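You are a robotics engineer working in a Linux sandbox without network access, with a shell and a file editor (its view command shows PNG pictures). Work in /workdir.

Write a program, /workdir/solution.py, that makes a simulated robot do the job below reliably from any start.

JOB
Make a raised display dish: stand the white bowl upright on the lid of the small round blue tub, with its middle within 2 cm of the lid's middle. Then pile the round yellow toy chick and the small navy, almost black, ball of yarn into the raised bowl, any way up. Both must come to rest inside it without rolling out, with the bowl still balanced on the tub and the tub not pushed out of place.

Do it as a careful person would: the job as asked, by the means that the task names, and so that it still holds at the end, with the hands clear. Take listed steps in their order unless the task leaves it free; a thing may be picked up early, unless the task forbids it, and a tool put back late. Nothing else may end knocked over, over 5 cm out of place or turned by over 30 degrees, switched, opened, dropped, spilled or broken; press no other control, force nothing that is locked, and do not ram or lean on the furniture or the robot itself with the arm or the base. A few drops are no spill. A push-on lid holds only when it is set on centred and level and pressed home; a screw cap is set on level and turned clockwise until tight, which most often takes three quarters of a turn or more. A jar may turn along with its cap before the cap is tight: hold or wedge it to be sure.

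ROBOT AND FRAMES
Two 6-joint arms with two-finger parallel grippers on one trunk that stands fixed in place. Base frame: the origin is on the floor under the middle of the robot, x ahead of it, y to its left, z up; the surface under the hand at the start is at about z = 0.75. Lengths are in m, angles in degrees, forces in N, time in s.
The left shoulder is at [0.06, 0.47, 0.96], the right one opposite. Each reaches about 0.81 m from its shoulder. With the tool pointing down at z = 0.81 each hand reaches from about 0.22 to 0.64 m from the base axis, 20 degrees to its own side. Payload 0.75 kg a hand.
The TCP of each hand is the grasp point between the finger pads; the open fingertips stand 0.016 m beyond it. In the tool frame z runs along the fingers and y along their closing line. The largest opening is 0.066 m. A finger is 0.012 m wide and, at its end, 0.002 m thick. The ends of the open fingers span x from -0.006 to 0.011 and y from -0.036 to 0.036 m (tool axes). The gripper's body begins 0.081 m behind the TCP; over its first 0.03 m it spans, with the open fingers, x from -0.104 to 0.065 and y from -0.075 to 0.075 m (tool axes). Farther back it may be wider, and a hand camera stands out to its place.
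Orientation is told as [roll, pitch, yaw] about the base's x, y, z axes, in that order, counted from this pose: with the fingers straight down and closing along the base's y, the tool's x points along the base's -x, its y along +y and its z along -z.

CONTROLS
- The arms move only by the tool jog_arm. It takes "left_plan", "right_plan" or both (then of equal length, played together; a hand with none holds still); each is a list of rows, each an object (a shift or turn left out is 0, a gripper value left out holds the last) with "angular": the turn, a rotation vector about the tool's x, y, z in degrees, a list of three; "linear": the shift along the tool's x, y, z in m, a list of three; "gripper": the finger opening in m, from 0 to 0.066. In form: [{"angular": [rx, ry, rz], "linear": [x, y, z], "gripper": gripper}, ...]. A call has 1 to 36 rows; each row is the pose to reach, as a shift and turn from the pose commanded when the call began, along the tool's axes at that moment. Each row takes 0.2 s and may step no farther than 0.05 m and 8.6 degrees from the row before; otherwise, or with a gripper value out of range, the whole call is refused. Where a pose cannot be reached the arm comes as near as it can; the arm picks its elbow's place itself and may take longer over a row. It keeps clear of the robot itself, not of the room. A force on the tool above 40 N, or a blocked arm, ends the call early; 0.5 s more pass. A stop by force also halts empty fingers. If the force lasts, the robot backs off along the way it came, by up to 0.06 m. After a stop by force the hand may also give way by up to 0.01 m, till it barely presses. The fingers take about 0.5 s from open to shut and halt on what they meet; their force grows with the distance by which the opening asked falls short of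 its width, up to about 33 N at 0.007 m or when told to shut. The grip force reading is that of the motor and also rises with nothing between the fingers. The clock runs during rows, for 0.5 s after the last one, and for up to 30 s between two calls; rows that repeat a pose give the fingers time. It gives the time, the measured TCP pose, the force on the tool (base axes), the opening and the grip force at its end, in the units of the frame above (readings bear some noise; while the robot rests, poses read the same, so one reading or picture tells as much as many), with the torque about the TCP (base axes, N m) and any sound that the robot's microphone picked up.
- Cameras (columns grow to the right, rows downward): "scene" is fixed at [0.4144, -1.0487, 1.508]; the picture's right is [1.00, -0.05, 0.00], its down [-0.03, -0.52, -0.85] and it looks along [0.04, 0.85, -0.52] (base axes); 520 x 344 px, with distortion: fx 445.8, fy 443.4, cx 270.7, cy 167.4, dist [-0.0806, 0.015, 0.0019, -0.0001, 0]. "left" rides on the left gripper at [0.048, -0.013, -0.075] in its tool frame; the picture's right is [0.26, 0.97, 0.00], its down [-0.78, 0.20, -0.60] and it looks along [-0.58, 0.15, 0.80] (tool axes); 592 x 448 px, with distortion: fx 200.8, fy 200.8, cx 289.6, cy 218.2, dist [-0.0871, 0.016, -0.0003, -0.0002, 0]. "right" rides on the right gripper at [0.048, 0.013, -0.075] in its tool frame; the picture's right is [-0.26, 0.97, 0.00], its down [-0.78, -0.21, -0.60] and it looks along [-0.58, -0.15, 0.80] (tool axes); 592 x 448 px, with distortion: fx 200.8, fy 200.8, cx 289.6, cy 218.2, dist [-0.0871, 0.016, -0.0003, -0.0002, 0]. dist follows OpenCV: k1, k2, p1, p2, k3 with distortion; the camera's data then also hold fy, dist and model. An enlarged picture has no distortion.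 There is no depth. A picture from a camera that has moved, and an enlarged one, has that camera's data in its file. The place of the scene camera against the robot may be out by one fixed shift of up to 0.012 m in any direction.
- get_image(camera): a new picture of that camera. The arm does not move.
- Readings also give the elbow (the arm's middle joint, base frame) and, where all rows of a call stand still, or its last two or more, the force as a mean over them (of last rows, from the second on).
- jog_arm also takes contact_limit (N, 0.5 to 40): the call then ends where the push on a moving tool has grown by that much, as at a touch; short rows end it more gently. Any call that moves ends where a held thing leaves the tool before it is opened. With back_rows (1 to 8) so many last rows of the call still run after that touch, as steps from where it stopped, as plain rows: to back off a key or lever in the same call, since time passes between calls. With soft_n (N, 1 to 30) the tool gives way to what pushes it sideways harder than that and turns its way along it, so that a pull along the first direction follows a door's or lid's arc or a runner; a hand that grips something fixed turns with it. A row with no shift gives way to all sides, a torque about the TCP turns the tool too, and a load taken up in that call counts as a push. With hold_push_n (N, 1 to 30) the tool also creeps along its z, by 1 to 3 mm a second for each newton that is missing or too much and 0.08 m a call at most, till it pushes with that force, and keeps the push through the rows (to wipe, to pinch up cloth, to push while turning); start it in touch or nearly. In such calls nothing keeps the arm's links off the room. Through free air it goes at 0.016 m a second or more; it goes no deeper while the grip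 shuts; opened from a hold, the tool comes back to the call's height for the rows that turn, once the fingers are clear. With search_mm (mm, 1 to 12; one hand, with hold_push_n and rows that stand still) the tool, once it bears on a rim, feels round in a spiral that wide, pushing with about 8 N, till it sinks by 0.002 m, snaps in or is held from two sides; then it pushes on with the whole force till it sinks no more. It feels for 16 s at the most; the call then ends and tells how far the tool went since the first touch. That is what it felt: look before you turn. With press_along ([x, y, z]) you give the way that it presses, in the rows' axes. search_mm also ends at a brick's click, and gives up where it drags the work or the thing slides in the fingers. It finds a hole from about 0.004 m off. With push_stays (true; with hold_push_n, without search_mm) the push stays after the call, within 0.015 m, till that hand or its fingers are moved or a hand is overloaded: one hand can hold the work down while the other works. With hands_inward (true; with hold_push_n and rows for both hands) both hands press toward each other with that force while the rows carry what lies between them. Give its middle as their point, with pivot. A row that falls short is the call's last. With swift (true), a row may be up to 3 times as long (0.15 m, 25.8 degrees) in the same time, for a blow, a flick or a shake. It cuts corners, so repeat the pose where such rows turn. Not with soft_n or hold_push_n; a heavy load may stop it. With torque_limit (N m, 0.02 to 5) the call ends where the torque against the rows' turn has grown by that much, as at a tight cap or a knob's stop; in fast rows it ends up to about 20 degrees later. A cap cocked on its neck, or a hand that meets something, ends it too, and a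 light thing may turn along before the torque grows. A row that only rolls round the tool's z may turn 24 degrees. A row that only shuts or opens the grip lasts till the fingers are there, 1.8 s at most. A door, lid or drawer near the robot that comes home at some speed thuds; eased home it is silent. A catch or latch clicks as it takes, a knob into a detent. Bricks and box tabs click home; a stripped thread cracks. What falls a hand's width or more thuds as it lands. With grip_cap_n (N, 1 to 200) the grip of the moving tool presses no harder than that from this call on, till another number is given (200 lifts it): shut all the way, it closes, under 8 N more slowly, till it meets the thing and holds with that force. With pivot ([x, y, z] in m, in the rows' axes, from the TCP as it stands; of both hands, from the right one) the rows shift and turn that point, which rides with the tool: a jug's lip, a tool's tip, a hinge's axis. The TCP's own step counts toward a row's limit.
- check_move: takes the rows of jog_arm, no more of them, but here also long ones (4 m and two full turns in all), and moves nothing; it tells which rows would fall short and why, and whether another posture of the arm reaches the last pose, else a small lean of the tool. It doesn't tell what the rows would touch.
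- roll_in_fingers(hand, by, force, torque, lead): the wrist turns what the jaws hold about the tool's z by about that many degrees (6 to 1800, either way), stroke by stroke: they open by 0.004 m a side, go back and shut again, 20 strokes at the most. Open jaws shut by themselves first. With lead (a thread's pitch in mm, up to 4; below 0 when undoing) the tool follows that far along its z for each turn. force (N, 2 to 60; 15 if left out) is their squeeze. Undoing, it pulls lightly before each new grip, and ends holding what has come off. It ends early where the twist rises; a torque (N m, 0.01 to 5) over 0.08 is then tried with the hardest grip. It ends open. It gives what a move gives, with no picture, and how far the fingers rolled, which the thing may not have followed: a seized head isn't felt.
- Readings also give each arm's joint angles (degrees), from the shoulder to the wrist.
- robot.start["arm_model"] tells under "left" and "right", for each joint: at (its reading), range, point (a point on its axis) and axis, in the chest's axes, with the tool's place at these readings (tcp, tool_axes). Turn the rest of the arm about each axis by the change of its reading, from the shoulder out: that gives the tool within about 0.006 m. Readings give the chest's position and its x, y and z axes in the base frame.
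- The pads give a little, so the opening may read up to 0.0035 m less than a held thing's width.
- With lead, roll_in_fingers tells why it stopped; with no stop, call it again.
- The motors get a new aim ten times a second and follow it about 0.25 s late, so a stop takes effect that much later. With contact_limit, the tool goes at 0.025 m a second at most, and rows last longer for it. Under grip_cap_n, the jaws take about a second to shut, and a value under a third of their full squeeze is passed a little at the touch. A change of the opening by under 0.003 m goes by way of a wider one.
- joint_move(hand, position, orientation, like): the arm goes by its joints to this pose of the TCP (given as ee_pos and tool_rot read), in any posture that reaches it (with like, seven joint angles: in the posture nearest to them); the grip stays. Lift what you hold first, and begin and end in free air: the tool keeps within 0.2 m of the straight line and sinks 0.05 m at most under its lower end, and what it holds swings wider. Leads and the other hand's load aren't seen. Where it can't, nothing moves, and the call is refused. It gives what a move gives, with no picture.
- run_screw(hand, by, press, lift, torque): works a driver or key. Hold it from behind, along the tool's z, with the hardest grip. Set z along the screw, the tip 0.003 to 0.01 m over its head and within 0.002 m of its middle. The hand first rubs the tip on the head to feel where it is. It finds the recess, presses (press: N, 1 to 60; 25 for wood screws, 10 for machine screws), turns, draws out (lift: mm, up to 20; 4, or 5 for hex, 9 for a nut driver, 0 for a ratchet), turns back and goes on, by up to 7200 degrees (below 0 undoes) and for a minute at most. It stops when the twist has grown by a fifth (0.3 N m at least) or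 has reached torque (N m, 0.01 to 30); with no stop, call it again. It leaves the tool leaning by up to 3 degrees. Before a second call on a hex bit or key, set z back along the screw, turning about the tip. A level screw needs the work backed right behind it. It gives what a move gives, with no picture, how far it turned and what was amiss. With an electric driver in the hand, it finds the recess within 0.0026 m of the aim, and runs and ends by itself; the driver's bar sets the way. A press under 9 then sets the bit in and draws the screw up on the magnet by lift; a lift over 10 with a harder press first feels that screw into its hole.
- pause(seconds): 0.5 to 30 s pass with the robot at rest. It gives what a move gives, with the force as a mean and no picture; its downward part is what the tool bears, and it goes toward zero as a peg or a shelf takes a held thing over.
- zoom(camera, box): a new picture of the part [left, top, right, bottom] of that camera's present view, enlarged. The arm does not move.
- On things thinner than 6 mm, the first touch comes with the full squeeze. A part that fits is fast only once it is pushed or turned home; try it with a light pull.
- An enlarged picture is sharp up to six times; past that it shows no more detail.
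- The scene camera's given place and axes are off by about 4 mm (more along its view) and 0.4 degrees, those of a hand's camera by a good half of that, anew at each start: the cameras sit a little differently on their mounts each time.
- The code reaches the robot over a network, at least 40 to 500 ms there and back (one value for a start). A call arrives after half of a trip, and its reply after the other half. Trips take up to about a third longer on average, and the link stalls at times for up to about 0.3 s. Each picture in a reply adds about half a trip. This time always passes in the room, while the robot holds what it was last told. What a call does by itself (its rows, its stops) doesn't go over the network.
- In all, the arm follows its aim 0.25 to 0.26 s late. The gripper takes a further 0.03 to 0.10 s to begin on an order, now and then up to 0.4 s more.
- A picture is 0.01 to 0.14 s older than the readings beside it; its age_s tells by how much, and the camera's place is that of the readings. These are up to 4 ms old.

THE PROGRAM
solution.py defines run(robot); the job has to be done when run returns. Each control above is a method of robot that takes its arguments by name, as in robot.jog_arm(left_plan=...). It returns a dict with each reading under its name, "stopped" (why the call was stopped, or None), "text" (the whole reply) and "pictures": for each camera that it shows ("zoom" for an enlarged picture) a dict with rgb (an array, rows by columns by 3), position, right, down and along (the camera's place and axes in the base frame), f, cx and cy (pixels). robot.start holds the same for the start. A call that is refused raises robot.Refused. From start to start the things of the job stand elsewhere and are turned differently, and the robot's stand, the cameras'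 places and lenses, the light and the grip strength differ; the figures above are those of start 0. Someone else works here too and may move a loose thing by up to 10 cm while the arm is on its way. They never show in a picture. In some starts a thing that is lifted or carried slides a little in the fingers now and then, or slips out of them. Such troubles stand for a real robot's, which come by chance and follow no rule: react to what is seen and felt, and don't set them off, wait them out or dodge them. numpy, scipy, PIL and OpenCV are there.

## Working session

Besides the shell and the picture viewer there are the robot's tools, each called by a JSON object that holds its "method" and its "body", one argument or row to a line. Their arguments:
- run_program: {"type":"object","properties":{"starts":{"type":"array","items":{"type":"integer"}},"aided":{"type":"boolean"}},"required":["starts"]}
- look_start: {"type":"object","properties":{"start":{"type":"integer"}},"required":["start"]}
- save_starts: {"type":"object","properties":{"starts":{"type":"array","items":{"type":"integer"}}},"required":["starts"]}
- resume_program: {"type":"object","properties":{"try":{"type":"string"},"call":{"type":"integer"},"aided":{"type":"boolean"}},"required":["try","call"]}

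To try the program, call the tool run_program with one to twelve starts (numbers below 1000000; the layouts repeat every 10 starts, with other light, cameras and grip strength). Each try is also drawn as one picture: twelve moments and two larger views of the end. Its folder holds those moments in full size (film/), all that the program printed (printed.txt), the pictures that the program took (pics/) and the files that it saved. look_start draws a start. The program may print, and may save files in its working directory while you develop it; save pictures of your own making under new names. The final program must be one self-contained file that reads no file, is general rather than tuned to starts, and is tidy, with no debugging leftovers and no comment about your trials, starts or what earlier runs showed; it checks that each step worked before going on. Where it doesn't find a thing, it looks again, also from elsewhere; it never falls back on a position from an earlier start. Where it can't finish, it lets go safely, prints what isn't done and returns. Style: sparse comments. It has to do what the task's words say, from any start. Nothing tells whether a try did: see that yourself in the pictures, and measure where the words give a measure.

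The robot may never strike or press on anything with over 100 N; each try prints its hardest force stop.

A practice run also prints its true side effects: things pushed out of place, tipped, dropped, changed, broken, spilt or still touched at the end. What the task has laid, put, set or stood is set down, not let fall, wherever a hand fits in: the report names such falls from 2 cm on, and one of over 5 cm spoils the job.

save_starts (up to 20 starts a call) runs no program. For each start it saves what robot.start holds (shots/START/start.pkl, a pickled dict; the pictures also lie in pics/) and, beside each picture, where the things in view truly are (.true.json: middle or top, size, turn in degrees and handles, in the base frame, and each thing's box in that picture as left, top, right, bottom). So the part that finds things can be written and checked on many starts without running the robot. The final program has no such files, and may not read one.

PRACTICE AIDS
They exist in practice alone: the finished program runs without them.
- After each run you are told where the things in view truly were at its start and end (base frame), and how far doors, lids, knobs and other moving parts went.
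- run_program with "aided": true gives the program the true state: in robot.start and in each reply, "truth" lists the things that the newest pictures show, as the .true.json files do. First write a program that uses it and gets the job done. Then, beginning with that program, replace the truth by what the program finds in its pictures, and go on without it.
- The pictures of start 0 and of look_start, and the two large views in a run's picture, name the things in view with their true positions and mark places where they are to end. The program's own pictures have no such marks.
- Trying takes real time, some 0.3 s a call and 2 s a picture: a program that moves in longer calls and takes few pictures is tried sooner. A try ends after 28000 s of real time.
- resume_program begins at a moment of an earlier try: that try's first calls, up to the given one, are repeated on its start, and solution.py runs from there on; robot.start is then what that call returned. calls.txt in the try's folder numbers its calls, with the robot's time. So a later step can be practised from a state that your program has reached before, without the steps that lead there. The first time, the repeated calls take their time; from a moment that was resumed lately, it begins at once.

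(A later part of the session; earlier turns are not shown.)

```bash
cd /workdir && sed -n 640,960p solution.py
```

```text
    def clearance(self, points, without):
        """The least distance of the points (last but one axis) from table, robot stand and things."""
        gaps = [points[..., 2] - TABLE + 0.008, np.maximum(points[..., 0] - STAND_EDGE, points[..., 2] - 0.84)]
        for name in self.known - {without}:
            out, up = apart(points, self[name]), points[..., 2] - self[name][2]
            if name == "tub":
                gaps.append(np.maximum(out - LID_RADIUS, up))
            elif name == "bowl":
                local = np.stack([out, up + HEIGHT["bowl"]], -1)
                for a, b in zip(BOWL_WALL, BOWL_WALL[1:]):
                    part = np.clip((local - a) @ (b - a) / norm(b - a) ** 2, 0, 1)
                    gaps.append(norm(local - a - part[..., None] * (b - a), axis=-1) - 0.003)
            else:
                gaps.append(np.hypot(out, np.maximum(up, 0)) - RADIUS[name] - 0.003)
        return np.min(gaps, axis=(0, -1))


TOYS = ("chick", "ball")
# Where each thing sits in the tool's frame; the chick far out, so that the fingertips miss its square foot.
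PAD = {name: np.array([0.002, 0.0, z]) for name, z in (("bowl", -0.015), ("chick", 0.005), ("ball", 0.003))}
SQUEEZE = {"bowl": 200, "chick": 200, "ball": 12}
RELEASE = {"bowl": 0.036, "chick": 0.054, "ball": 0.058}
FINGERTIP, CRADLE = np.array([0.0, 0.0, 0.016]), 0.03
# The wrist gives under the bowl's weight, which the joints do not show.
SAG = 0.005
CARRY_HEIGHT = LID + HEIGHT["bowl"] + 0.04
TRAVEL_HEIGHT = 0.96
ROLLS, SLANTS = range(-90, 91, 15), (0, 30)
UNDONE = {"tub": "the tub has not stayed in its place", "bowl": "the bowl is not centred on the tub's lid",
          "chick": "the chick is not in the raised bowl", "ball": "the ball of yarn is not in the raised bowl"}


class Hold:
    """A thing in a hand: where it was taken from, and its middle and axis in the tool's frame."""

    def __init__(self, arm, name, origin, p, tool):
        self.arm, self.name, self.origin, self.origin_tool = arm, name, origin, tool
        self.centre, self.axis = self.as_gripped = tool.T @ (origin - p), tool.T @ UP

    def gripped(self):
        return self.arm.width() > (0.015 if self.name in TOYS else 0.0006)

    def measure(self, view):
        """Finds how far the thing has slid and swung between the pads."""
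        p, tool = self.arm.pose()
        down = tool @ unit(-self.as_gripped[1] * [1, 0, 1])
        guesses, fits = itertools.product(np.arange(0, 0.026, 0.005), (0, -8, 8, -18, 18, -30, 30)), []
        for slide, swing in [(0, 0)] if self.name in TOYS else guesses:
            centre, axis = (tool @ turn([0, swing, 0]) @ part for part in self.as_gripped)
            centre = centre + slide * down
            spins = np.array([0.7 * tool[:, 0], (4.0 if swing else 1.0) * tool[:, 1], 2.5 * axis])
            shifts = np.diag([0.003 if self.name in TOYS else 0.001, 0.001, 0.004]) @ tool.T
            play = np.block([[shifts, np.zeros((3, 2))], [np.radians(np.cross(spins, centre)), spins[:, :2]]])
            fit = view.refine(self.name, p + centre, axis, play.T @ play, p + centre)
            fits.append((fit.score - (0.05 if swing else 0), fit))
        score, fit = max(fits, key=lambda option: option[0])
        if score > 0.3:
            self.centre, self.axis = tool.T @ (fit.centre - p), tool.T @ fit.axis

    def place(self):
        p, tool = self.arm.pose()
        return p + tool @ self.centre

    def level_pose(self, centre, like=None):
        """The hand's pose that has the thing upright at centre, and turned as by the tool axes given."""
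        tool = self.arm.pose()[1] if like is None else like
        tool = turn(np.degrees(np.cross(tool @ self.axis, UP))) @ tool
        return centre - tool @ self.centre, tool

    def solid(self):
        return solid(self.name, self.place(), self.arm.pose()[1] @ self.axis)


class Job:
    def __init__(self, robot):
        self.link = Link(robot)
        self.arms = {side: Arm(self.link, side) for side in ("left", "right")}
        self.world = World(self.link, self.arms)
        self.handled = set()
        self.held = None
        self.tub_place = None
        self.mirages = []
        self.tries = dict.fromkeys(UNDONE, 8)

    def other(self, arm):
        return self.arms["right" if arm.side == "left" else "left"]

    # Finding out how things stand

    def spot(self, view, name, under=None):
        """Searches a view for a thing: all over the table, or on the thing that belongs under it."""
        world = self.world
        foot, reach = {None: (TABLE, 0.6), "tub": (LID, 0.045), "bowl": (LID + BOWL_FLOOR, 0.055)}[under]
        doubts = (0.0002, 0.05) if view.camera == "scene" else (0.012, 2.0 if name == "bowl" else 0.05)
        sighting = view.find(name, at_height(world[under] if under else MIDDLE, foot + HEIGHT[name]), reach, *doubts)
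        if sighting is None:
            return False
        leap = apart(sighting.centre, world[name]) if name in world.known and not under else 0
        if sighting.score < 0.5 + min(0.25, 0.8 * leap):
            return False
        if under == "tub":
            sight = sighting.centre - view.eye
            behind = view.find(name, sighting.centre - HEIGHT["tub"] * sight / sight[2], 0.01, *doubts)
            if behind and behind.score > sighting.score and apart(behind.centre, world["tub"]) > 0.11:
                return False
        same_level = name in world.known and abs(world[name][2] - HEIGHT[name] - foot) < 0.02
        if same_level and world.absorb(view, name, sighting):
            return True
        may_lie_over = name in TOYS and name in self.handled
        world.assume(name, at_height(sighting.centre, foot + HEIGHT[name]), 0.2, 0.007 if may_lie_over else 0.001)
        return world.absorb(view, name, sighting)

    def inspect_dish(self, closely):
        """The things that are seen piled up, by the scene camera or from a hand, which tells heights better."""
        world, found = self.world, set()
        if "bowl" in self.handled and "tub" in world.known:
            for arm in ([] if closely else [None]) + self.nearest_arms(world["tub"]):
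                view = self.peer(arm, world["tub"], 80) if arm else world.close_up(world["tub"] + 0.03 * UP)
                if self.spot(view, "bowl", "tub"):
                    found |= {"tub", "bowl"}
                found |= {toy for toy in TOYS if found and toy in self.handled and self.spot(view, toy, "bowl")}
                self.park_both()
                if found >= set(filter(self.raised, UNDONE)):
                    break
        return found

    def take_stock(self, closely):
        """Finds all things anew, and looks from the hands for those that the scene camera does not show."""
        world = self.world
        piled = self.inspect_dish(closely)
        missing = [name for name in HEIGHT if name not in piled]
        places = [world[name] for name in missing if name in world.known]
        places += [np.array([x, y, TABLE]) for y in (0.25, 0.01, -0.25) for x in (0.36, 0.6)]
        for place in (None, *places):
            if not missing:
                break
            if place is None:
                view = world.look("scene")
                for mirage in self.mirages:
                    view.hide(mirage[None], 0.035)
            else:
                arm, other = self.nearest_arms(place)
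                self.park(other)
                view = self.peer(arm, place, 80)
            if piled:
                missing = [name for name in missing if place is None or not self.spot(view, name, "bowl")]
                view.hide(*solid("bowl", world["bowl"]))
            missing = [name for name in missing if not self.spot(view, name)]
        world.known -= set(missing)
        self.park_both()

    def nearest_arms(self, place):
        return sorted(self.arms.values(), key=lambda arm: apart(arm.shoulder, place))

    def peer(self, arm, place, elevation, avoid=None):
        """A view of a place from an empty hand, from about that many degrees above the level."""
        outward, options = azimuth(place - arm.shoulder), []
        for rise, swing, distance in itertools.product(range(25, 81, 5), range(-45, 46, 15), (0.26, 0.3, 0.36, 0.42)):
            tool = aimed(outward + swing, 75 - rise, 0)
            p = place - distance * aimed(outward + swing, 90 - rise, 0)[:, 2] - tool @ arm.lens
            if p[2] > 0.97 or p[2] > 0.92 and apart(p, place) > 0.17:
                crowding = 0 if avoid is None else max(0, 0.1 - arm.room(p, tool, avoid))
                cost = abs(rise - elevation) / 10 + abs(swing) / 30 + 10 * distance + 100 * crowding
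                options.append((cost, p, tool))
        plan = self.cheapest(arm, options, OPEN)
        if plan:
            self.travel(arm, *plan[1:])
        else:
            self.park(arm)
        return self.world.look(arm.side)

    def raised(self, name):
        return name in self.world.known and self.world[name][2] - HEIGHT[name] > LID - 0.02

    def done(self, name):
        if name == "tub":
            return self.tub_place is None or apart(self.world[name], self.tub_place) < 0.02
        if name == "bowl":
            leeway = 0.019 if any(map(self.raised, TOYS)) else 0.013
            return self.raised(name) and apart(self.world[name], self.world["tub"]) < leeway
        return self.raised("bowl") and self.raised(name) and apart(self.world[name], self.world["bowl"]) < 0.065

    def due(self, name):
        in_turn = name == "bowl" or self.raised("bowl") == (name in TOYS)
        return in_turn and not self.done(name) and self.tries[name] > 0

    def seat(self):
        return at_height(self.world["tub"], LID + HEIGHT["bowl"])

    # Getting about

    def rise(self, arm, height=TRAVEL_HEIGHT):
        p, tool = arm.pose()
        if p[2] < height - 0.015:
            arm.move(*self.overhead(arm, at_height(p, height), tool))

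    @staticmethod
    def overhead(arm, p, tool):
        """The pose, leaning out or in as far as is needed to reach it."""
        outward = np.cross(unit(at_height(p - arm.shoulder, 0)), UP)
        for lean in sorted(range(-30, 50, 3), key=abs):
            leaning = turn(lean * outward) @ tool
            if arm.stretch(p, leaning) < arm.REACH - 0.005 and arm.strain(p, leaning) < 2:
                return p, leaning
        return p, tool

    def park(self, arm, others_pose=None):
        other = self.other(arm)
        for p in np.array([[0.15, 0.2 * arm.sign, 1.0], [0.32, 0.45 * arm.sign, 1.0]]):
            tool = aimed(azimuth(p - arm.shoulder), 0, 0)
            if arm.room(p, tool, other.body(*(others_pose or other.pose()))) > 0.05:
                break
        if norm(arm.pose()[0] - p) > 0.03:
            self.rise(arm)
            arm.move(p, tool, 0.2)

    def park_both(self):
        for arm in sorted(self.arms.values(), key=lambda arm: arm.sign * arm.pose()[0][1]):
            self.park(arm)

    def travel(self, arm, p, tool, height=TRAVEL_HEIGHT):
        other = self.other(arm)
        if arm.room(p, tool, other.body(*other.pose())) < 0.05:
            self.park(other, (p, tool))
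        if apart(arm.pose()[0], p) > 0.03 or norm(rotvec(tool @ arm.pose()[1].T)) > 15:
            self.rise(arm, height)
            if p[2] < height - 0.015:
                arm.move(*self.overhead(arm, at_height(p, height), tool))
        arm.move(p, tool)

    def withdraw(self, arm, height):
        p, tool = arm.pose()
        if p[2] < height:
            arm.move(*self.overhead(arm, p + (height - p[2]) * tool[:, 2] / tool[2, 2], tool), 0.08)

    # Choosing poses

    @staticmethod
    def needed(plan, complaint):
        if plan is None:
            raise Setback(complaint)
        return plan

    def cheapest(self, arm, options, width, without=None, lift=0.01):
        """The best of (cost, position, axes) that the hand can enter along its fingers and lift from."""
        hand, rated = np.vstack(arm.hand_parts(width)), []
        for cost, p, tool in options:
            stretch = max(arm.stretch(point, tool) for point in (p, p - 0.05 * tool[:, 2], p + lift * UP))
            if stretch < arm.REACH:
                rated.append((cost + 50 * max(0, stretch - 0.565), p, tool))
        best = None
        for cost, p, tool in sorted(rated, key=lambda option: option[0]):
            if best and cost >= best[0]:
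                break
            points = p + hand @ tool.T
            # Furniture may stand beyond the working area, and at its far corners.
            cost += 8 * max(0, norm(points[:, :2], axis=1).max() - 0.66)
            cost += 100 * max(0, np.minimum(points[:, 0] - 0.53, np.abs(points[:, 1]) - 0.335).max())
            gap = np.inf
            for back, up in ((0, 0), (0.025, 0), (0.05, 0), (0.075, 0), (0.1, 0), (0.1, 0.04), (0.1, 0.08)):
                if gap > 0.004:
                    gap = min(gap, self.world.clearance(points - back * tool[:, 2] + up * UP, without) - 0.1 * back)
            cost += 3 * (max(0, 0.015 - gap) / 0.011) ** 2
            if gap > 0.004 and (best is None or cost < best[0]):
                cost += max(arm.strain(p, tool), arm.strain(p + lift * UP, tool))
                best = (cost, p, tool) if cost < (best[0] if best else np.inf) else best
        return best

    @staticmethod
    def rim_grip(arm, centre, bearing, slant):
        """The fingers astride the bowl's wall; slanted along the rim, they take it farther."""
        tool = aimed(bearing, WALL_LEAN, 90 * arm.sign)
        return centre - RIM_RADIUS * heading(bearing) - tool @ PAD["bowl"], tool @ turn([0, slant, 0])

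    def plan_grip(self, arm, name, centre, slant=0):
        outward = azimuth(centre - arm.shoulder)
        if name == "bowl":
            options = [(abs(swing) / 60 + slant / 30, *self.rim_grip(arm, centre, outward + swing, slant))
                       for swing in range(-180, 180, 15)]
            return self.cheapest(arm, options, OPEN, name, CARRY_HEIGHT + 0.02 - centre[2])
        tools = [(lean / 30 + abs(roll + swing) / 90 + abs(swing) / 200, aimed(outward + swing, lean, roll))
                 for lean in range(0, 61, 10) for swing in (range(-150, 181, 30) if lean else [0]) for roll in ROLLS]
        options = [(cost + 4 * abs(tool[2, 1]), self.off_table(centre - tool @ PAD[name]), tool)
                   for cost, tool in tools]
        return self.cheapest(arm, options, OPEN, name)

    def plan_lay(self, arm, name, hold):
        """Where in the bowl to let go of a toy that sits at hold in the hand; the first leaves room for the second."""
        bowl = self.world["bowl"]
        outward = azimuth(bowl - arm.shoulder)
        others = [other for other in TOYS if other != name and self.done(other)]
        wish = bowl if others else bowl + 0.026 * heading(outward)
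        tools = [(lean / 40 + abs(roll) / 120, aimed(outward, lean, roll))
                 for lean in range(0, 61, 5) for roll in ROLLS]
        options = []
        for out, bearing in [(0, 0), *itertools.product((0.009, 0.018, 0.026, 0.034), range(0, 360, 30))]:
            rest = LID + BOWL_FLOOR + 0.25 * max(0, out - 0.02) + HEIGHT[name]
            for fall in np.array([0, 0.004, 0.008, 0.012, 0.017, 0.025]) + (0.007 if name == "chick" else 0.003):
                spot = at_height(bowl, rest + fall) + out * heading(outward + bearing)
                nudge = max([0] + [sum(RADIUS.values()) + 0.003 - norm(spot - self.world[other]) for other in others])
                if nudge < 0.018:
                    awkward = (20 if others else 120) * apart(spot, wish) + (fall / 0.011) ** 2 + (nudge / 0.011) ** 2
                    options += [(cost + awkward, spot - tool @ hold, tool) for cost, tool in tools]
        return self.cheapest(arm, options, RELEASE[name], name)

    def free_place(self, name, arms):
        """A free place on the table where each of these arms can get at a thing."""
        world, places = self.world, []
        for x, y in itertools.product(np.arange(0.29, 0.44, 0.035), np.arange(-0.32, 0.33, 0.04)):
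            place = np.array([x, y, TABLE + HEIGHT[name]])
            room = min(apart(place, world[other]) - RADIUS.get(other, RIM_RADIUS) for other in world.known - {name})
            room -= RADIUS.get(name, RIM_RADIUS)
            if room > 0.01:
                stretch = max(apart(place, arm.shoulder) for arm in arms)
                places.append((stretch + 2 * max(0, 0.09 - room), place))
        for _, place in sorted(places, key=lambda option: option[0])[:8]:
            if all(self.plan_grip(arm, name, place) for arm in arms):
                return place
        return None

    def plan_push(self):
```

```bash
cd /workdir && sed -n 960,1266p solution.py
```

```text
    def plan_push(self):
        """The arm, its pose behind the tub, and the stroke that gets the tub nearest to its place."""
        tub, plans = self.world["tub"], []
        for arm, veer in itertools.product(self.arms.values(), range(-50, 51, 5)):
            bearing = azimuth(self.tub_place - tub) + veer
            way, options = heading(bearing), []
            stroke, miss = way * (way @ (self.tub_place - tub) + 0.02), norm(np.cross(way, self.tub_place - tub))
            for lean, tilt in itertools.product(range(25, 61, 5), range(-60, 61, 10)):
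                tool = turn(tilt * way) @ aimed(bearing, lean, 0)
                p = at_height(tub, TABLE + 0.03) - (TUB_RADIUS + 0.018) * way - tool @ FINGERTIP
                if arm.stretch(p + stroke, tool) < arm.REACH:
                    options.append((miss / 0.004 + abs(lean - 35) / 15 + abs(tilt) / 30, p, tool))
            plan = self.cheapest(arm, options, CRADLE)
            if plan and arm.posture(plan[1] + stroke, plan[2]) is not None:
                plans.append((*plan, arm, stroke))
        return min(plans, key=lambda plan: plan[0], default=None)

    @staticmethod
    def off_table(p):
        return at_height(p, max(p[2], TABLE + 0.021))

    # Handling

    def watch(self, arm, name):
        """Checks from the hand that the thing is still where the hand is heading."""
        view = self.world.look(arm.side)
        self.world.confirm(view, self.world.known - {name})
        moved = self.world.follow(view, name)
        if moved is None:
            self.mirages.append(self.world[name])
            raise Setback(f"the {name} is not where it was")
        return moved < 0.012

    def pick(self, arm, name, slant=0):
        world = self.world
        for _ in range(5):
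            _, p, tool = self.needed(self.plan_grip(arm, name, world[name], slant), f"the {name} is out of reach")
            grip = p - world[name]
            self.travel(arm, *self.overhead(arm, p - 0.1 * tool[:, 2], tool))
            if arm.width() < OPEN - 0.003:
                arm.fingers(OPEN)
            if self.close_in(arm, name, grip, tool):
                break
            self.withdraw(arm, world[name][2] + 0.07)
        else:
            raise Setback(f"the {name} does not stay in place")
        self.handled.add(name)
        self.held = Hold(arm, name, world[name], world[name] + grip, tool)
        arm.fingers(0.0, rows=4, grip_cap_n=SQUEEZE[name])
        if name == "chick" and arm.width() > 0.044 and world[name][2] > TABLE + HEIGHT[name] - 0.003:
            # It hangs by the corners of its foot: take it higher up.
            arm.fingers(OPEN, rows=4)
            arm.move(arm.pose()[0] + 0.004 * UP, tool, 0.03)
            arm.fingers(0.0, rows=4)
        self.check_grip()
        if name in TOYS:
            self.withdraw(arm, arm.pose()[0][2] + 0.04)
        else:
            arm.move(*self.held.level_pose(at_height(world[name], CARRY_HEIGHT)), 0.08)
            world.drift(arm.side, 1)

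    def close_in(self, arm, name, grip, tool):
        for back in (0.055, 0.0):
            if not self.watch(arm, name):
                return False
            goal = self.off_table(self.world[name] + grip)
            arm.settle(goal - back * tool[:, 2], tool, within=0.004 if back else 0.003)
        if not self.watch(arm, name):
            return False
        goal = self.off_table(self.world[name] + grip)
        if norm(arm.pose()[0] - goal) > 0.004:
            arm.settle(goal, tool)
        return True

    def check_grip(self):
        if not self.held.gripped():
            raise Setback(f"the {self.held.name} is not in the hand")

    def measure_hold(self):
        hold = self.held
        view = self.world.look(hold.arm.side)
        self.check_grip()
        hold.measure(view)
        view.hide(*hold.solid())
        self.world.confirm(view, self.world.known - {hold.name})
        return view

    def let_go(self, rest_height):
        hold, self.held = self.held, None
        doubts = (0.03, 0.007) if hold.name in TOYS else (0.01, 0.001)
        self.world.assume(hold.name, at_height(hold.place(), rest_height), *doubts)
        hold.arm.fingers(max(RELEASE[hold.name], hold.arm.width() + 0.012), rows=4)
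        self.withdraw(hold.arm, hold.arm.pose()[0][2] + 0.07)
        self.world.drift(hold.arm.side, 1)
        return self.world.look(hold.arm.side)

    def carry_bowl(self, place, like):
        hold = self.held
        for _ in range(3):
            self.measure_hold()
            if hold.place()[2] > CARRY_HEIGHT - 0.008:
                break
            hold.arm.move(*hold.level_pose(at_height(hold.place(), CARRY_HEIGHT)), 0.08)
        hold.arm.move(*hold.level_pose(at_height(place, CARRY_HEIGHT), like), 0.1)

    def lower_bowl(self, place):
        hold = self.held
        place = place + SAG * unit(at_height(hold.place() - hold.arm.pose()[0], 0))
        for _ in range(4):
            self.measure_hold()
            if apart(hold.place(), place) < 0.005 and hold.place()[2] < place[2] + 0.022:
                break
            hold.arm.move(*hold.level_pose(place + 0.015 * UP), 0.05)
        hold.arm.lower(*hold.level_pose(place), 0.025)
        return self.let_go(place[2])

    def set_on_table(self, place, tool):
        hold = self.held
        if hold.name == "bowl":
            if apart(hold.place(), place) > 0.02:
                self.carry_bowl(place, tool)
            return self.lower_bowl(place)
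        self.travel(hold.arm, place - tool @ (hold.centre + 0.05 * UP), tool)
        self.measure_hold()
        hold.arm.lower(self.off_table(place - tool @ hold.centre), tool, 0.04)
        return self.let_go(place[2])

    # The steps of the job

    def see_to(self, name):
        self.tries[name] -= 1
        if not self.world.known >= {"tub", "bowl", name}:
            self.tries[name] -= 2
            raise Setback("not found: " + ", ".join(sorted(set(HEIGHT) - self.world.known)))
        if name == "tub":
            self.push_tub_back()
        else:
            self.bring(name)

    def push_tub_back(self):
        """Slides the tub to its place, cradled low down between the fingertips."""
        world, plan = self.world, self.plan_push()
        self.tries["tub"] -= 1
        for toy in TOYS:
            if (plan is None or plan[0] > 7) and toy in world.known and apart(world[toy], world["tub"]) < 0.14:
                arm = self.nearest_arms(world[toy])[0]
                place = self.free_place(toy, [arm])
                if place is not None and self.plan_grip(arm, toy, world[toy]):
                    return self.shift(arm, toy, place)
        _, p, tool, arm, stroke = self.needed(plan, "no hand can push the tub back")
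        behind = p - world["tub"]
        self.park(self.other(arm))
        self.travel(arm, *self.overhead(arm, p - 0.08 * tool[:, 2], tool))
        if self.watch(arm, "tub"):
            arm.fingers(CRADLE)
            arm.settle(world["tub"] + behind, tool, within=0.004)
            arm.move(world["tub"] + behind + stroke, tool, 0.03, touching=True)
            world.assume("tub", self.tub_place, 0.03, 0.001)
            self.withdraw(arm, LID + 0.02)
            self.watch(arm, "tub")

    def bring(self, name):
        """Takes a thing to its place, or to where the other hand can, if that is much better placed for it."""
        world, arms, ways = self.world, self.arms.values(), []
        for taker, slant in itertools.product(arms, [0] if name in TOYS else SLANTS):
            beyond = self.seat() + 0.01 * heading(azimuth(self.seat() - taker.shoulder))
            end = self.plan_lay(taker, name, PAD[name]) if name in TOYS else self.plan_grip(taker, name, beyond, slant)
            for giver in arms:
                grip = end and self.plan_grip(giver, name, world[name], slant if giver is taker else 0)
                if grip:
                    ways.append((grip[0] + end[0] + (0 if giver is taker else 3.0), giver, taker, slant))
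        for _, giver, taker, slant in sorted(ways, key=lambda way: way[0]):
            place = None if giver is taker else self.free_place(name, arms)
            if giver is taker or place is not None:
                break
        else:
            self.tries[name] -= 2
            self.mirages.append(world[name])
            raise Setback(f"no arm can bring the {name} to its place")
        if place is None and name == "bowl":
            self.raise_bowl(giver, slant)
        else:
            self.shift(giver, name, place)

    def shift(self, arm, name, place):
        """Takes a thing to a place on the table or, with none given, into the bowl."""
        world = self.world
        self.park(self.other(arm))
        self.pick(arm, name)
        if place is None:
            view = self.lay()
        else:
            tool = self.needed(self.plan_grip(arm, name, place), f"there is no room to set the {name} down")[2]
            view = self.set_on_table(at_height(place, min(place[2], world[name][2])), tool)
        world.confirm(view, world.known - {name})
        self.needed(world.follow(view, name, 0.06), f"the {name} is not seen where it was put")

    def raise_bowl(self, arm, slant):
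        world, watcher = self.world, self.other(arm)
        plans = [self.plan_grip(arm, "bowl", place, slant) for place in (world["bowl"], self.seat())]
        swept = np.vstack([arm.body(*self.needed(plan, "the tub is out of reach")[1:]) for plan in plans])
        world.confirm(self.peer(watcher, world["tub"], 25, swept), world.known)
        self.pick(arm, "bowl", slant)
        pushed = 0 if self.tub_place is None else world["tub"] - self.tub_place
        with contextlib.suppress(Setback):
            self.tub_shift(watcher)
        for _ in range(3):
            # While the bowl is aloft, only someone else can have moved the tub.
            self.tub_place = world["tub"] - pushed
            _, _, tool = self.needed(self.plan_grip(arm, "bowl", self.seat(), slant), "the tub is out of reach")
            self.carry_bowl(world["tub"], tool)
            if self.tub_shift(watcher) < 0.012:
                break
        else:
            raise Setback("the tub does not stay in place")
        seen = world.confirm(self.lower_bowl(self.seat()), ["bowl"])
        self.park(arm)
        for view in (world.look(watcher.side), world.close_up(world["tub"] + 0.03 * UP)):
            seen |= world.confirm(view, ["bowl"])
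            view.hide(*solid("bowl", world["bowl"]))
            if view.camera == watcher.side:
                world.follow(view, "tub", 0.03)
        if not seen:
            raise Setback("the bowl did not stay on the lid")

    def tub_shift(self, watcher):
        for camera in (watcher.side, "scene"):
            view = self.world.look(camera)
            view.hide(*self.held.solid())
            shift = self.world.follow(view, "tub")
            if shift is not None:
                return shift
        raise Setback("the tub is not seen under the bowl")

    def lay(self):
        world, hold, arm = self.world, self.held, self.held.arm
        self.measure_hold()
        for _ in range(3):
            planned_for = hold.centre
            _, p, tool = self.needed(self.plan_lay(arm, hold.name, hold.centre), "the hand does not fit into the bowl")
            spot = p - world["bowl"]
            above = world["bowl"][2] + 0.06
            self.travel(arm, *self.overhead(arm, p + (above - p[2]) * tool[:, 2] / tool[2, 2], tool), above)
            view = self.measure_hold()
            if norm(hold.centre - planned_for) < 0.005:
                break
        if view.refine("bowl", world["bowl"], UP, standing(0.004, 2.0, 0.006), world["bowl"]).score < 0.32:
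            if not world.confirm(world.close_up(world["tub"] + 0.03 * UP), ["bowl"]):
                raise Setback("the bowl is not where it was")
        arm.settle(world["bowl"] + spot - 0.025 * tool[:, 2], tool, within=0.004)
        arm.lower(world["bowl"] + spot, tool, 0.03)
        return self.let_go(LID + BOWL_FLOOR + HEIGHT[hold.name])

    def free_hands(self):
        """Sets down what a hand still holds, and draws both hands back."""
        hold = self.held
        if hold and hold.gripped():
            self.set_on_table(hold.origin, hold.origin_tool)
        elif hold:
            self.world.assume(hold.name, at_height(hold.place(), TABLE + HEIGHT[hold.name]), 0.2, 0.007)
            self.held = None
        for arm in self.arms.values():
            self.withdraw(arm, min(arm.pose()[0][2] + 0.06, 0.92))
        self.park_both()
        for arm in self.arms.values():
            if arm.width() < 0.03:
                arm.fingers(OPEN)

    def give_up(self):
        """Leaves the hands empty and clear, as far as they can still be moved."""
        with contextlib.suppress(Setback):
            self.free_hands()
        with contextlib.suppress(Setback):
            if self.held:
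                self.let_go(self.held.origin[2])
                self.park_both()

    def work(self):
        """Does the job; returns what is amiss at the end."""
        world, pictures = self.world, self.link.state["pictures"]
        view = world.view("scene", pictures["scene"])
        unsure = not all([self.spot(view, name) for name in HEIGHT])
        for side in self.arms:
            world.confirm(world.view(side, pictures[side]), world.known)
        troubled = False
        for _ in range(40):
            try:
                if unsure:
                    self.free_hands()
                    self.take_stock(closely=troubled)
                due = list(filter(self.due, UNDONE))
                if unsure and not due:
                    break
                unsure, troubled = not due, False
                if due:
                    self.see_to(due[0])
            except Setback as setback:
                print(f"Setback: {setback}")
                unsure = troubled = True
        else:
            self.give_up()
        return [UNDONE[name] for name in UNDONE if not self.done(name)]


def run(robot):
    amiss = Job(robot).work()
    print("Not done: " + "; ".join(amiss) if amiss else "Done.")
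```

{"method": "run_program", "body": {
  "starts": [210,211,212,213,214,215,216,217,218,219]
}}

```text
start 210: the program ran to its end; ended at 153 s after 71 calls; force stops 0; side effects: none; picture: runs/025_start210/film.png
truly, at the start (base frame, m): white bowl middle [0.53, -0.232, 0.781], turned 18.0 degrees; blue tub lid middle [0.557, 0.015, 0.814], turned -146.0 degrees; yellow toy chick middle [0.579, 0.126, 0.774], turned -124.0 degrees; navy yarn ball middle [0.441, 0.164, 0.772], turned -75.0 degrees; blue tub middle [0.557, 0.015, 0.78], turned -146.0 degrees; top white drawer unit drawer middle [0.469, -0.12, 0.639], slid to 0.0 (shut 0.0, open 0.475); purple toy tulip middle [0.69, -0.108, 0.767], turned -86.0 degrees
truly, at the end (base frame, m): white bowl middle [0.56, 0.014, 0.849], turned 60.0 degrees; blue tub lid middle [0.557, 0.015, 0.814], turned -146.0 degrees; yellow toy chick middle [0.575, -0.008, 0.854], turned -64.0 degrees; navy yarn ball middle [0.548, 0.025, 0.849], turned -126.0 degrees
truly, parts that move: top white drawer unit drawer slides from 0 (shut) to 475 (open) mm: 0 at the start, 0 to 0 on the way, 0 at the end; trolley castor turns from 0 (shut) to 360 (open) degrees: 0 at the start, 0 to 0 on the way, 0 at the end; trolley wheel turns from 0 (shut) to 360 (open) degrees: 0 at the start, 0 to 0 on the way, 0 at the end
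Done.

start 211: the program ran to its end; ended at 167 s after 76 calls; force stops 0; side effects: none; picture: runs/025_start211/film.png
truly, at the start (base frame, m): white bowl middle [0.445, -0.206, 0.781], turned -8.0 degrees; blue tub lid middle [0.356, 0.105, 0.814], turned 53.0 degrees; yellow toy chick middle [0.43, 0.227, 0.774], turned -94.0 degrees; navy yarn ball middle [0.298, 0.273, 0.772], turned 99.0 degrees; blue tub middle [0.356, 0.105, 0.78], turned 53.0 degrees; purple toy tulip middle [0.64, 0.06, 0.767], turned -86.0 degrees; trolley wheel middle [0.552, 0.383, 0.765], turned to 0.0 degrees (shut 0.0, open 360.0)
truly, at the end (base frame, m): white bowl middle [0.355, 0.099, 0.849], turned 75.0 degrees; blue tub lid middle [0.356, 0.106, 0.814], turned 53.0 degrees; yellow toy chick middle [0.365, 0.084, 0.85], turned -67.0 degrees; navy yarn ball middle [0.338, 0.119, 0.847], turned 65.0 degrees; blue tub middle [0.356, 0.106, 0.78], turned 53.0 degrees
truly, parts that move: trolley wheel turns from 0 (shut) to 360 (open) degrees: 0 at the start, 0 to 0 on the way, 0 at the end; trolley castor turns from 0 (shut) to 360 (open) degrees: 0 at the start, 0 to 0 on the way, 0 at the end; trolley wheel turns from 0 (shut) to 360 (open) degrees: 0 at the start, 0 to 0 on the way, 0 at the end; trolley castor turns from 0 (shut) to 360 (open) degrees: 0 at the start, 0 to 0 on the way, 0 at the end; trolley wheel turns from 0 (shut) to 360 (open) degrees: 0 at the start, 0 to 0 on the way, 0 at the end; trolley castor turns from 0 (shut) to 360 (open) degrees: 0 at the start, 0 to 0 on the way, 0 at the end
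Done.

start 212: the program ran to its end; ended at 147 s after 70 calls; force stops 0; side effects: navy yarn ball was let fall 2 cm into its place; picture: runs/025_start212/film.png
truly, at the start (base frame, m): white bowl middle [0.55, -0.274, 0.781], turned -178.0 degrees; blue tub lid middle [0.583, 0.005, 0.814], turned -21.0 degrees; yellow toy chick middle [0.64, 0.189, 0.774], turned 16.0 degrees; navy yarn ball middle [0.456, 0.065, 0.772], turned -127.0 degrees; blue tub middle [0.583, 0.005, 0.78], turned -21.0 degrees
truly, at the end (base frame, m): white bowl middle [0.579, 0.006, 0.849], turned -141.0 degrees; blue tub lid middle [0.583, 0.005, 0.814], turned -21.0 degrees; yellow toy chick middle [0.59, -0.008, 0.85], turned 37.0 degrees; navy yarn ball middle [0.561, 0.025, 0.848], turned -128.0 degrees
truly, parts that move: trolley castor turns from 0 (shut) to 360 (open) degrees: 0 at the start, 0 to 0 on the way, 0 at the end; trolley wheel turns from 0 (shut) to 360 (open) degrees: 0 at the start, 0 to 0 on the way, 0 at the end; trolley castor turns from 0 (shut) to 360 (open) degrees: 0 at the start, 0 to 0 on the way, 0 at the end; trolley wheel turns from 0 (shut) to 360 (open) degrees: 0 at the start, 0 to 0 on the way, 0 at the end; trolley wheel turns from 0 (shut) to 360 (open) degrees: 0 at the start, 0 to 0 on the way, 0 at the end; trolley castor turns from 0 (shut) to 360 (open) degrees: 0 at the start, 0 to 0 on the way, 0 at the end; trolley wheel turns from 0 (shut) to 360 (open) degrees: 0 at the start, 0 to 0 on the way, 0 at the end; trolley castor turns from 0 (shut) to 360 (open) degrees: 0 at the start, 0 to 0 on the way, 0 at the end
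Done.

start 213: the program ran to its end; ended at 139 s after 77 calls; force stops 0; side effects: none; picture: runs/025_start213/film.png
truly, at the start (base frame, m): white bowl middle [0.353, -0.207, 0.781], turned 81.0 degrees; blue tub lid middle [0.36, 0.005, 0.814], turned -12.0 degrees; yellow toy chick middle [0.507, 0.243, 0.774], turned -162.0 degrees; navy yarn ball middle [0.395, 0.156, 0.772], turned -32.0 degrees; blue tub middle [0.36, 0.005, 0.78], turned -12.0 degrees; purple toy tulip middle [0.69, -0.003, 0.767], turned -86.0 degrees
truly, at the end (base frame, m): white bowl middle [0.364, 0.004, 0.849], turned -157.0 degrees; blue tub lid middle [0.361, 0.005, 0.814], turned -12.0 degrees; yellow toy chick middle [0.377, -0.012, 0.853], turned 167.0 degrees; navy yarn ball middle [0.35, 0.028, 0.847], turned 54.0 degrees; blue tub middle [0.361, 0.005, 0.78], turned -12.0 degrees
truly, parts that move: trolley castor turns from 0 (shut) to 360 (open) degrees: 0 at the start, 0 to 0 on the way, 0 at the end; trolley wheel turns from 0 (shut) to 360 (open) degrees: 0 at the start, 0 to 0 on the way, 0 at the end; top white drawer unit drawer slides from 0 (shut) to 475 (open) mm: 0 at the start, 0 to 0 on the way, 0 at the end; trolley castor turns from 0 (shut) to 360 (open) degrees: 0 at the start, 0 to 0 on the way, 0 at the end; trolley wheel turns from 0 (shut) to 360 (open) degrees: 0 at the start, 0 to 0 on the way, 0 at the end; trolley castor turns from 0 (shut) to 360 (open) degrees: 0 at the start, 0 to 0 on the way, 0 at the end; trolley wheel turns from 0 (shut) to 360 (open) degrees: 0 at the start, 0 to 0 on the way, 0 at the end
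Done.

start 214: the program ran to its end; ended at 154 s after 69 calls; force stops 0; side effects: none; picture: runs/025_start214/film.png
truly, at the start (base frame, m): white bowl middle [0.394, -0.25, 0.781], turned -110.0 degrees; blue tub lid middle [0.44, -0.013, 0.814], turned -88.0 degrees; yellow toy chick middle [0.413, 0.316, 0.774], turned 16.0 degrees; navy yarn ball middle [0.306, 0.229, 0.772], turned 123.0 degrees; blue tub middle [0.44, -0.013, 0.78], turned -88.0 degrees; purple toy tulip middle [0.541, 0.001, 0.767], turned -86.0 degrees
truly, at the end (base frame, m): white bowl middle [0.438, -0.022, 0.849], turned -40.0 degrees; yellow toy chick middle [0.46, -0.035, 0.854], turned 44.0 degrees; navy yarn ball middle [0.425, -0.002, 0.847], turned 115.0 degrees; blue tub middle [0.44, -0.013, 0.78], turned -88.0 degrees
truly, parts that move: trolley castor turns from 0 (shut) to 360 (open) degrees: 0 at the start, 0 to 0 on the way, 0 at the end; trolley wheel turns from 0 (shut) to 360 (open) degrees: 0 at the start, 0 to 0 on the way, 0 at the end; trolley wheel turns from 0 (shut) to 360 (open) degrees: 0 at the start, 0 to 0 on the way, 0 at the end; trolley wheel turns from 0 (shut) to 360 (open) degrees: 0 at the start, 0 to 0 on the way, 0 at the end
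Done.

start 215: the program ran to its end; ended at 194 s after 94 calls; force stops 0; side effects: none; picture: runs/025_start215/film.png
truly, at the start (base frame, m): white bowl middle [0.324, -0.327, 0.781], turned 0.0 degrees; blue tub lid middle [0.562, -0.035, 0.814], turned -107.0 degrees; yellow toy chick middle [0.572, 0.138, 0.774], turned 74.0 degrees; navy yarn ball middle [0.334, 0.187, 0.772], turned 145.0 degrees; blue tub middle [0.562, -0.035, 0.78], turned -107.0 degrees; purple toy tulip middle [0.69, -0.062, 0.767], turned -86.0 degrees
truly, at the end (base frame, m): white bowl middle [0.569, -0.043, 0.849], turned 106.0 degrees; blue tub lid middle [0.562, -0.034, 0.814], turned -107.0 degrees; yellow toy chick middle [0.595, -0.033, 0.854], turned -6.0 degrees; navy yarn ball middle [0.549, -0.058, 0.847], turned 115.0 degrees
truly, parts that move: trolley castor turns from 0 (shut) to 360 (open) degrees: 0 at the start, 0 to 0 on the way, 0 at the end; trolley wheel turns from 0 (shut) to 360 (open) degrees: 0 at the start, 0 to 0 on the way, 0 at the end; top white drawer unit drawer slides from 0 (shut) to 475 (open) mm: 0 at the start, 0 to 0 on the way, 0 at the end; trolley castor turns from 0 (shut) to 360 (open) degrees: 0 at the start, 0 to 0 on the way, 0 at the end; trolley wheel turns from 0 (shut) to 360 (open) degrees: 0 at the start, 0 to 0 on the way, 0 at the end; trolley castor turns from 0 (shut) to 360 (open) degrees: 0 at the start, 0 to 0 on the way, 0 at the end; trolley wheel turns from 0 (shut) to 360 (open) degrees: 0 at the start, 0 to 0 on the way, 0 at the end
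Done.

start 216: the program ran to its end; ended at 175 s after 87 calls; force stops 0; side effects: none; picture: runs/025_start216/film.png
truly, at the start (base frame, m): white bowl middle [0.498, -0.197, 0.781], turned -144.0 degrees; blue tub lid middle [0.463, 0.009, 0.814], turned -123.0 degrees; yellow toy chick middle [0.46, 0.306, 0.774], turned 140.0 degrees; navy yarn ball middle [0.32, 0.057, 0.772], turned 42.0 degrees; blue tub middle [0.463, 0.009, 0.78], turned -123.0 degrees; purple toy tulip middle [0.629, 0.001, 0.767], turned -86.0 degrees; slate grey hand towel middle [0.666, -0.573, 0.816], its own corners [[0.82, -0.529, 0.837], [0.468, -0.546, 0.735], [0.509, -0.687, 0.819], [0.839, -0.715, 0.753]], 26% lying open
truly, at the end (base frame, m): white bowl middle [0.459, 0.009, 0.849], turned -93.0 degrees; yellow toy chick middle [0.472, 0.005, 0.85], turned 58.0 degrees; navy yarn ball middle [0.438, 0.033, 0.848], turned 2.0 degrees; blue tub middle [0.463, 0.01, 0.78], turned -122.0 degrees
truly, parts that move: trolley castor turns from 0 (shut) to 360 (open) degrees: 0 at the start, 0 to 0 on the way, 0 at the end; trolley wheel turns from 0 (shut) to 360 (open) degrees: 0 at the start, 0 to 0 on the way, 0 at the end; trolley castor turns from 0 (shut) to 360 (open) degrees: 0 at the start, 0 to 0 on the way, 0 at the end; trolley wheel turns from 0 (shut) to 360 (open) degrees: 0 at the start, 0 to 0 on the way, 0 at the end; trolley castor turns from 0 (shut) to 360 (open) degrees: 0 at the start, 0 to 0 on the way, 0 at the end; trolley wheel turns from 0 (shut) to 360 (open) degrees: 0 at the start, 0 to 0 on the way, 0 at the end; trolley wheel turns from 0 (shut) to 360 (open) degrees: 0 at the start, 0 to 0 on the way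, 0 at the end; trolley castor turns from 0 (shut) to 360 (open) degrees: 0 at the start, 0 to 0 on the way, 0 at the end
Setback: the chick is not where it was
Done.

start 217: the program ran to its end; ended at 206 s after 101 calls; force stops 0; side effects: none; picture: runs/025_start217/film.png
truly, at the start (base frame, m): white bowl middle [0.44, -0.387, 0.781], turned 175.0 degrees; blue tub lid middle [0.503, -0.122, 0.814], turned -177.0 degrees; yellow toy chick middle [0.559, 0.116, 0.774], turned -44.0 degrees; navy yarn ball middle [0.366, -0.05, 0.772], turned 143.0 degrees; blue tub middle [0.503, -0.122, 0.78], turned -177.0 degrees
truly, at the end (base frame, m): white bowl middle [0.497, -0.125, 0.849], turned -111.0 degrees; blue tub lid middle [0.503, -0.122, 0.814], turned -177.0 degrees; yellow toy chick middle [0.514, -0.119, 0.853], turned -97.0 degrees; navy yarn ball middle [0.473, -0.144, 0.848], turned 150.0 degrees; blue tub middle [0.503, -0.122, 0.78], turned -177.0 degrees
truly, parts that move: trolley castor turns from 0 (shut) to 360 (open) degrees: 0 at the start, 0 to 0 on the way, 0 at the end; trolley wheel turns from 0 (shut) to 360 (open) degrees: 0 at the start, 0 to 0 on the way, 0 at the end; trolley castor turns from 0 (shut) to 360 (open) degrees: 0 at the start, 0 to 0 on the way, 0 at the end; trolley wheel turns from 0 (shut) to 360 (open) degrees: 0 at the start, 0 to 0 on the way, 0 at the end; trolley castor turns from 0 (shut) to 360 (open) degrees: 0 at the start, 0 to 0 on the way, 0 at the end; trolley wheel turns from 0 (shut) to 360 (open) degrees: 0 at the start, 0 to 0 on the way, 0 at the end
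Done.

start 218: the program ran to its end; ended at 128 s after 72 calls; force stops 0; side effects: none; picture: runs/025_start218/film.png
truly, at the start (base frame, m): white bowl middle [0.393, -0.26, 0.781], turned -141.0 degrees; blue tub lid middle [0.399, -0.046, 0.814], turned -93.0 degrees; yellow toy chick middle [0.361, 0.272, 0.774], turned -156.0 degrees; navy yarn ball middle [0.333, 0.119, 0.772], turned -154.0 degrees; blue tub middle [0.399, -0.046, 0.78], turned -93.0 degrees; purple toy tulip middle [0.545, -0.049, 0.767], turned -86.0 degrees
truly, at the end (base frame, m): white bowl middle [0.412, -0.044, 0.849], turned -87.0 degrees; yellow toy chick middle [0.426, -0.066, 0.854], turned 175.0 degrees; navy yarn ball middle [0.4, -0.029, 0.848], turned 165.0 degrees; blue tub middle [0.401, -0.043, 0.78], turned -94.0 degrees
truly, parts that move: trolley castor turns from 0 (shut) to 360 (open) degrees: 0 at the start, 0 to 0 on the way, 0 at the end; trolley wheel turns from 0 (shut) to 360 (open) degrees: 0 at the start, 0 to 0 on the way, 0 at the end; trolley wheel turns from 0 (shut) to 360 (open) degrees: 0 at the start, 0 to 0 on the way, 0 at the end; trolley wheel turns from 0 (shut) to 360 (open) degrees: 0 at the start, 0 to 0 on the way, 0 at the end
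Done.

start 219: the program ran to its end; ended at 134 s after 74 calls; force stops 0; side effects: none; picture: runs/025_start219/film.png
truly, at the start (base frame, m): white bowl middle [0.538, -0.232, 0.781], turned -14.0 degrees; blue tub lid middle [0.566, -0.049, 0.814], turned 151.0 degrees; yellow toy chick middle [0.443, 0.114, 0.774], turned -142.0 degrees; navy yarn ball middle [0.384, 0.055, 0.772], turned -135.0 degrees; blue tub middle [0.566, -0.049, 0.78], turned 151.0 degrees; purple toy tulip middle [0.685, -0.049, 0.767], turned -86.0 degrees
truly, at the end (base frame, m): white bowl middle [0.571, -0.043, 0.849], turned 29.0 degrees; blue tub lid middle [0.566, -0.049, 0.814], turned 151.0 degrees; yellow toy chick middle [0.578, -0.026, 0.852], turned -136.0 degrees; navy yarn ball middle [0.549, -0.061, 0.847], turned -152.0 degrees
truly, parts that move: trolley castor turns from 0 (shut) to 360 (open) degrees: 0 at the start, 0 to 0 on the way, 0 at the end; trolley wheel turns from 0 (shut) to 360 (open) degrees: 0 at the start, 0 to 0 on the way, 0 at the end
Done.
```

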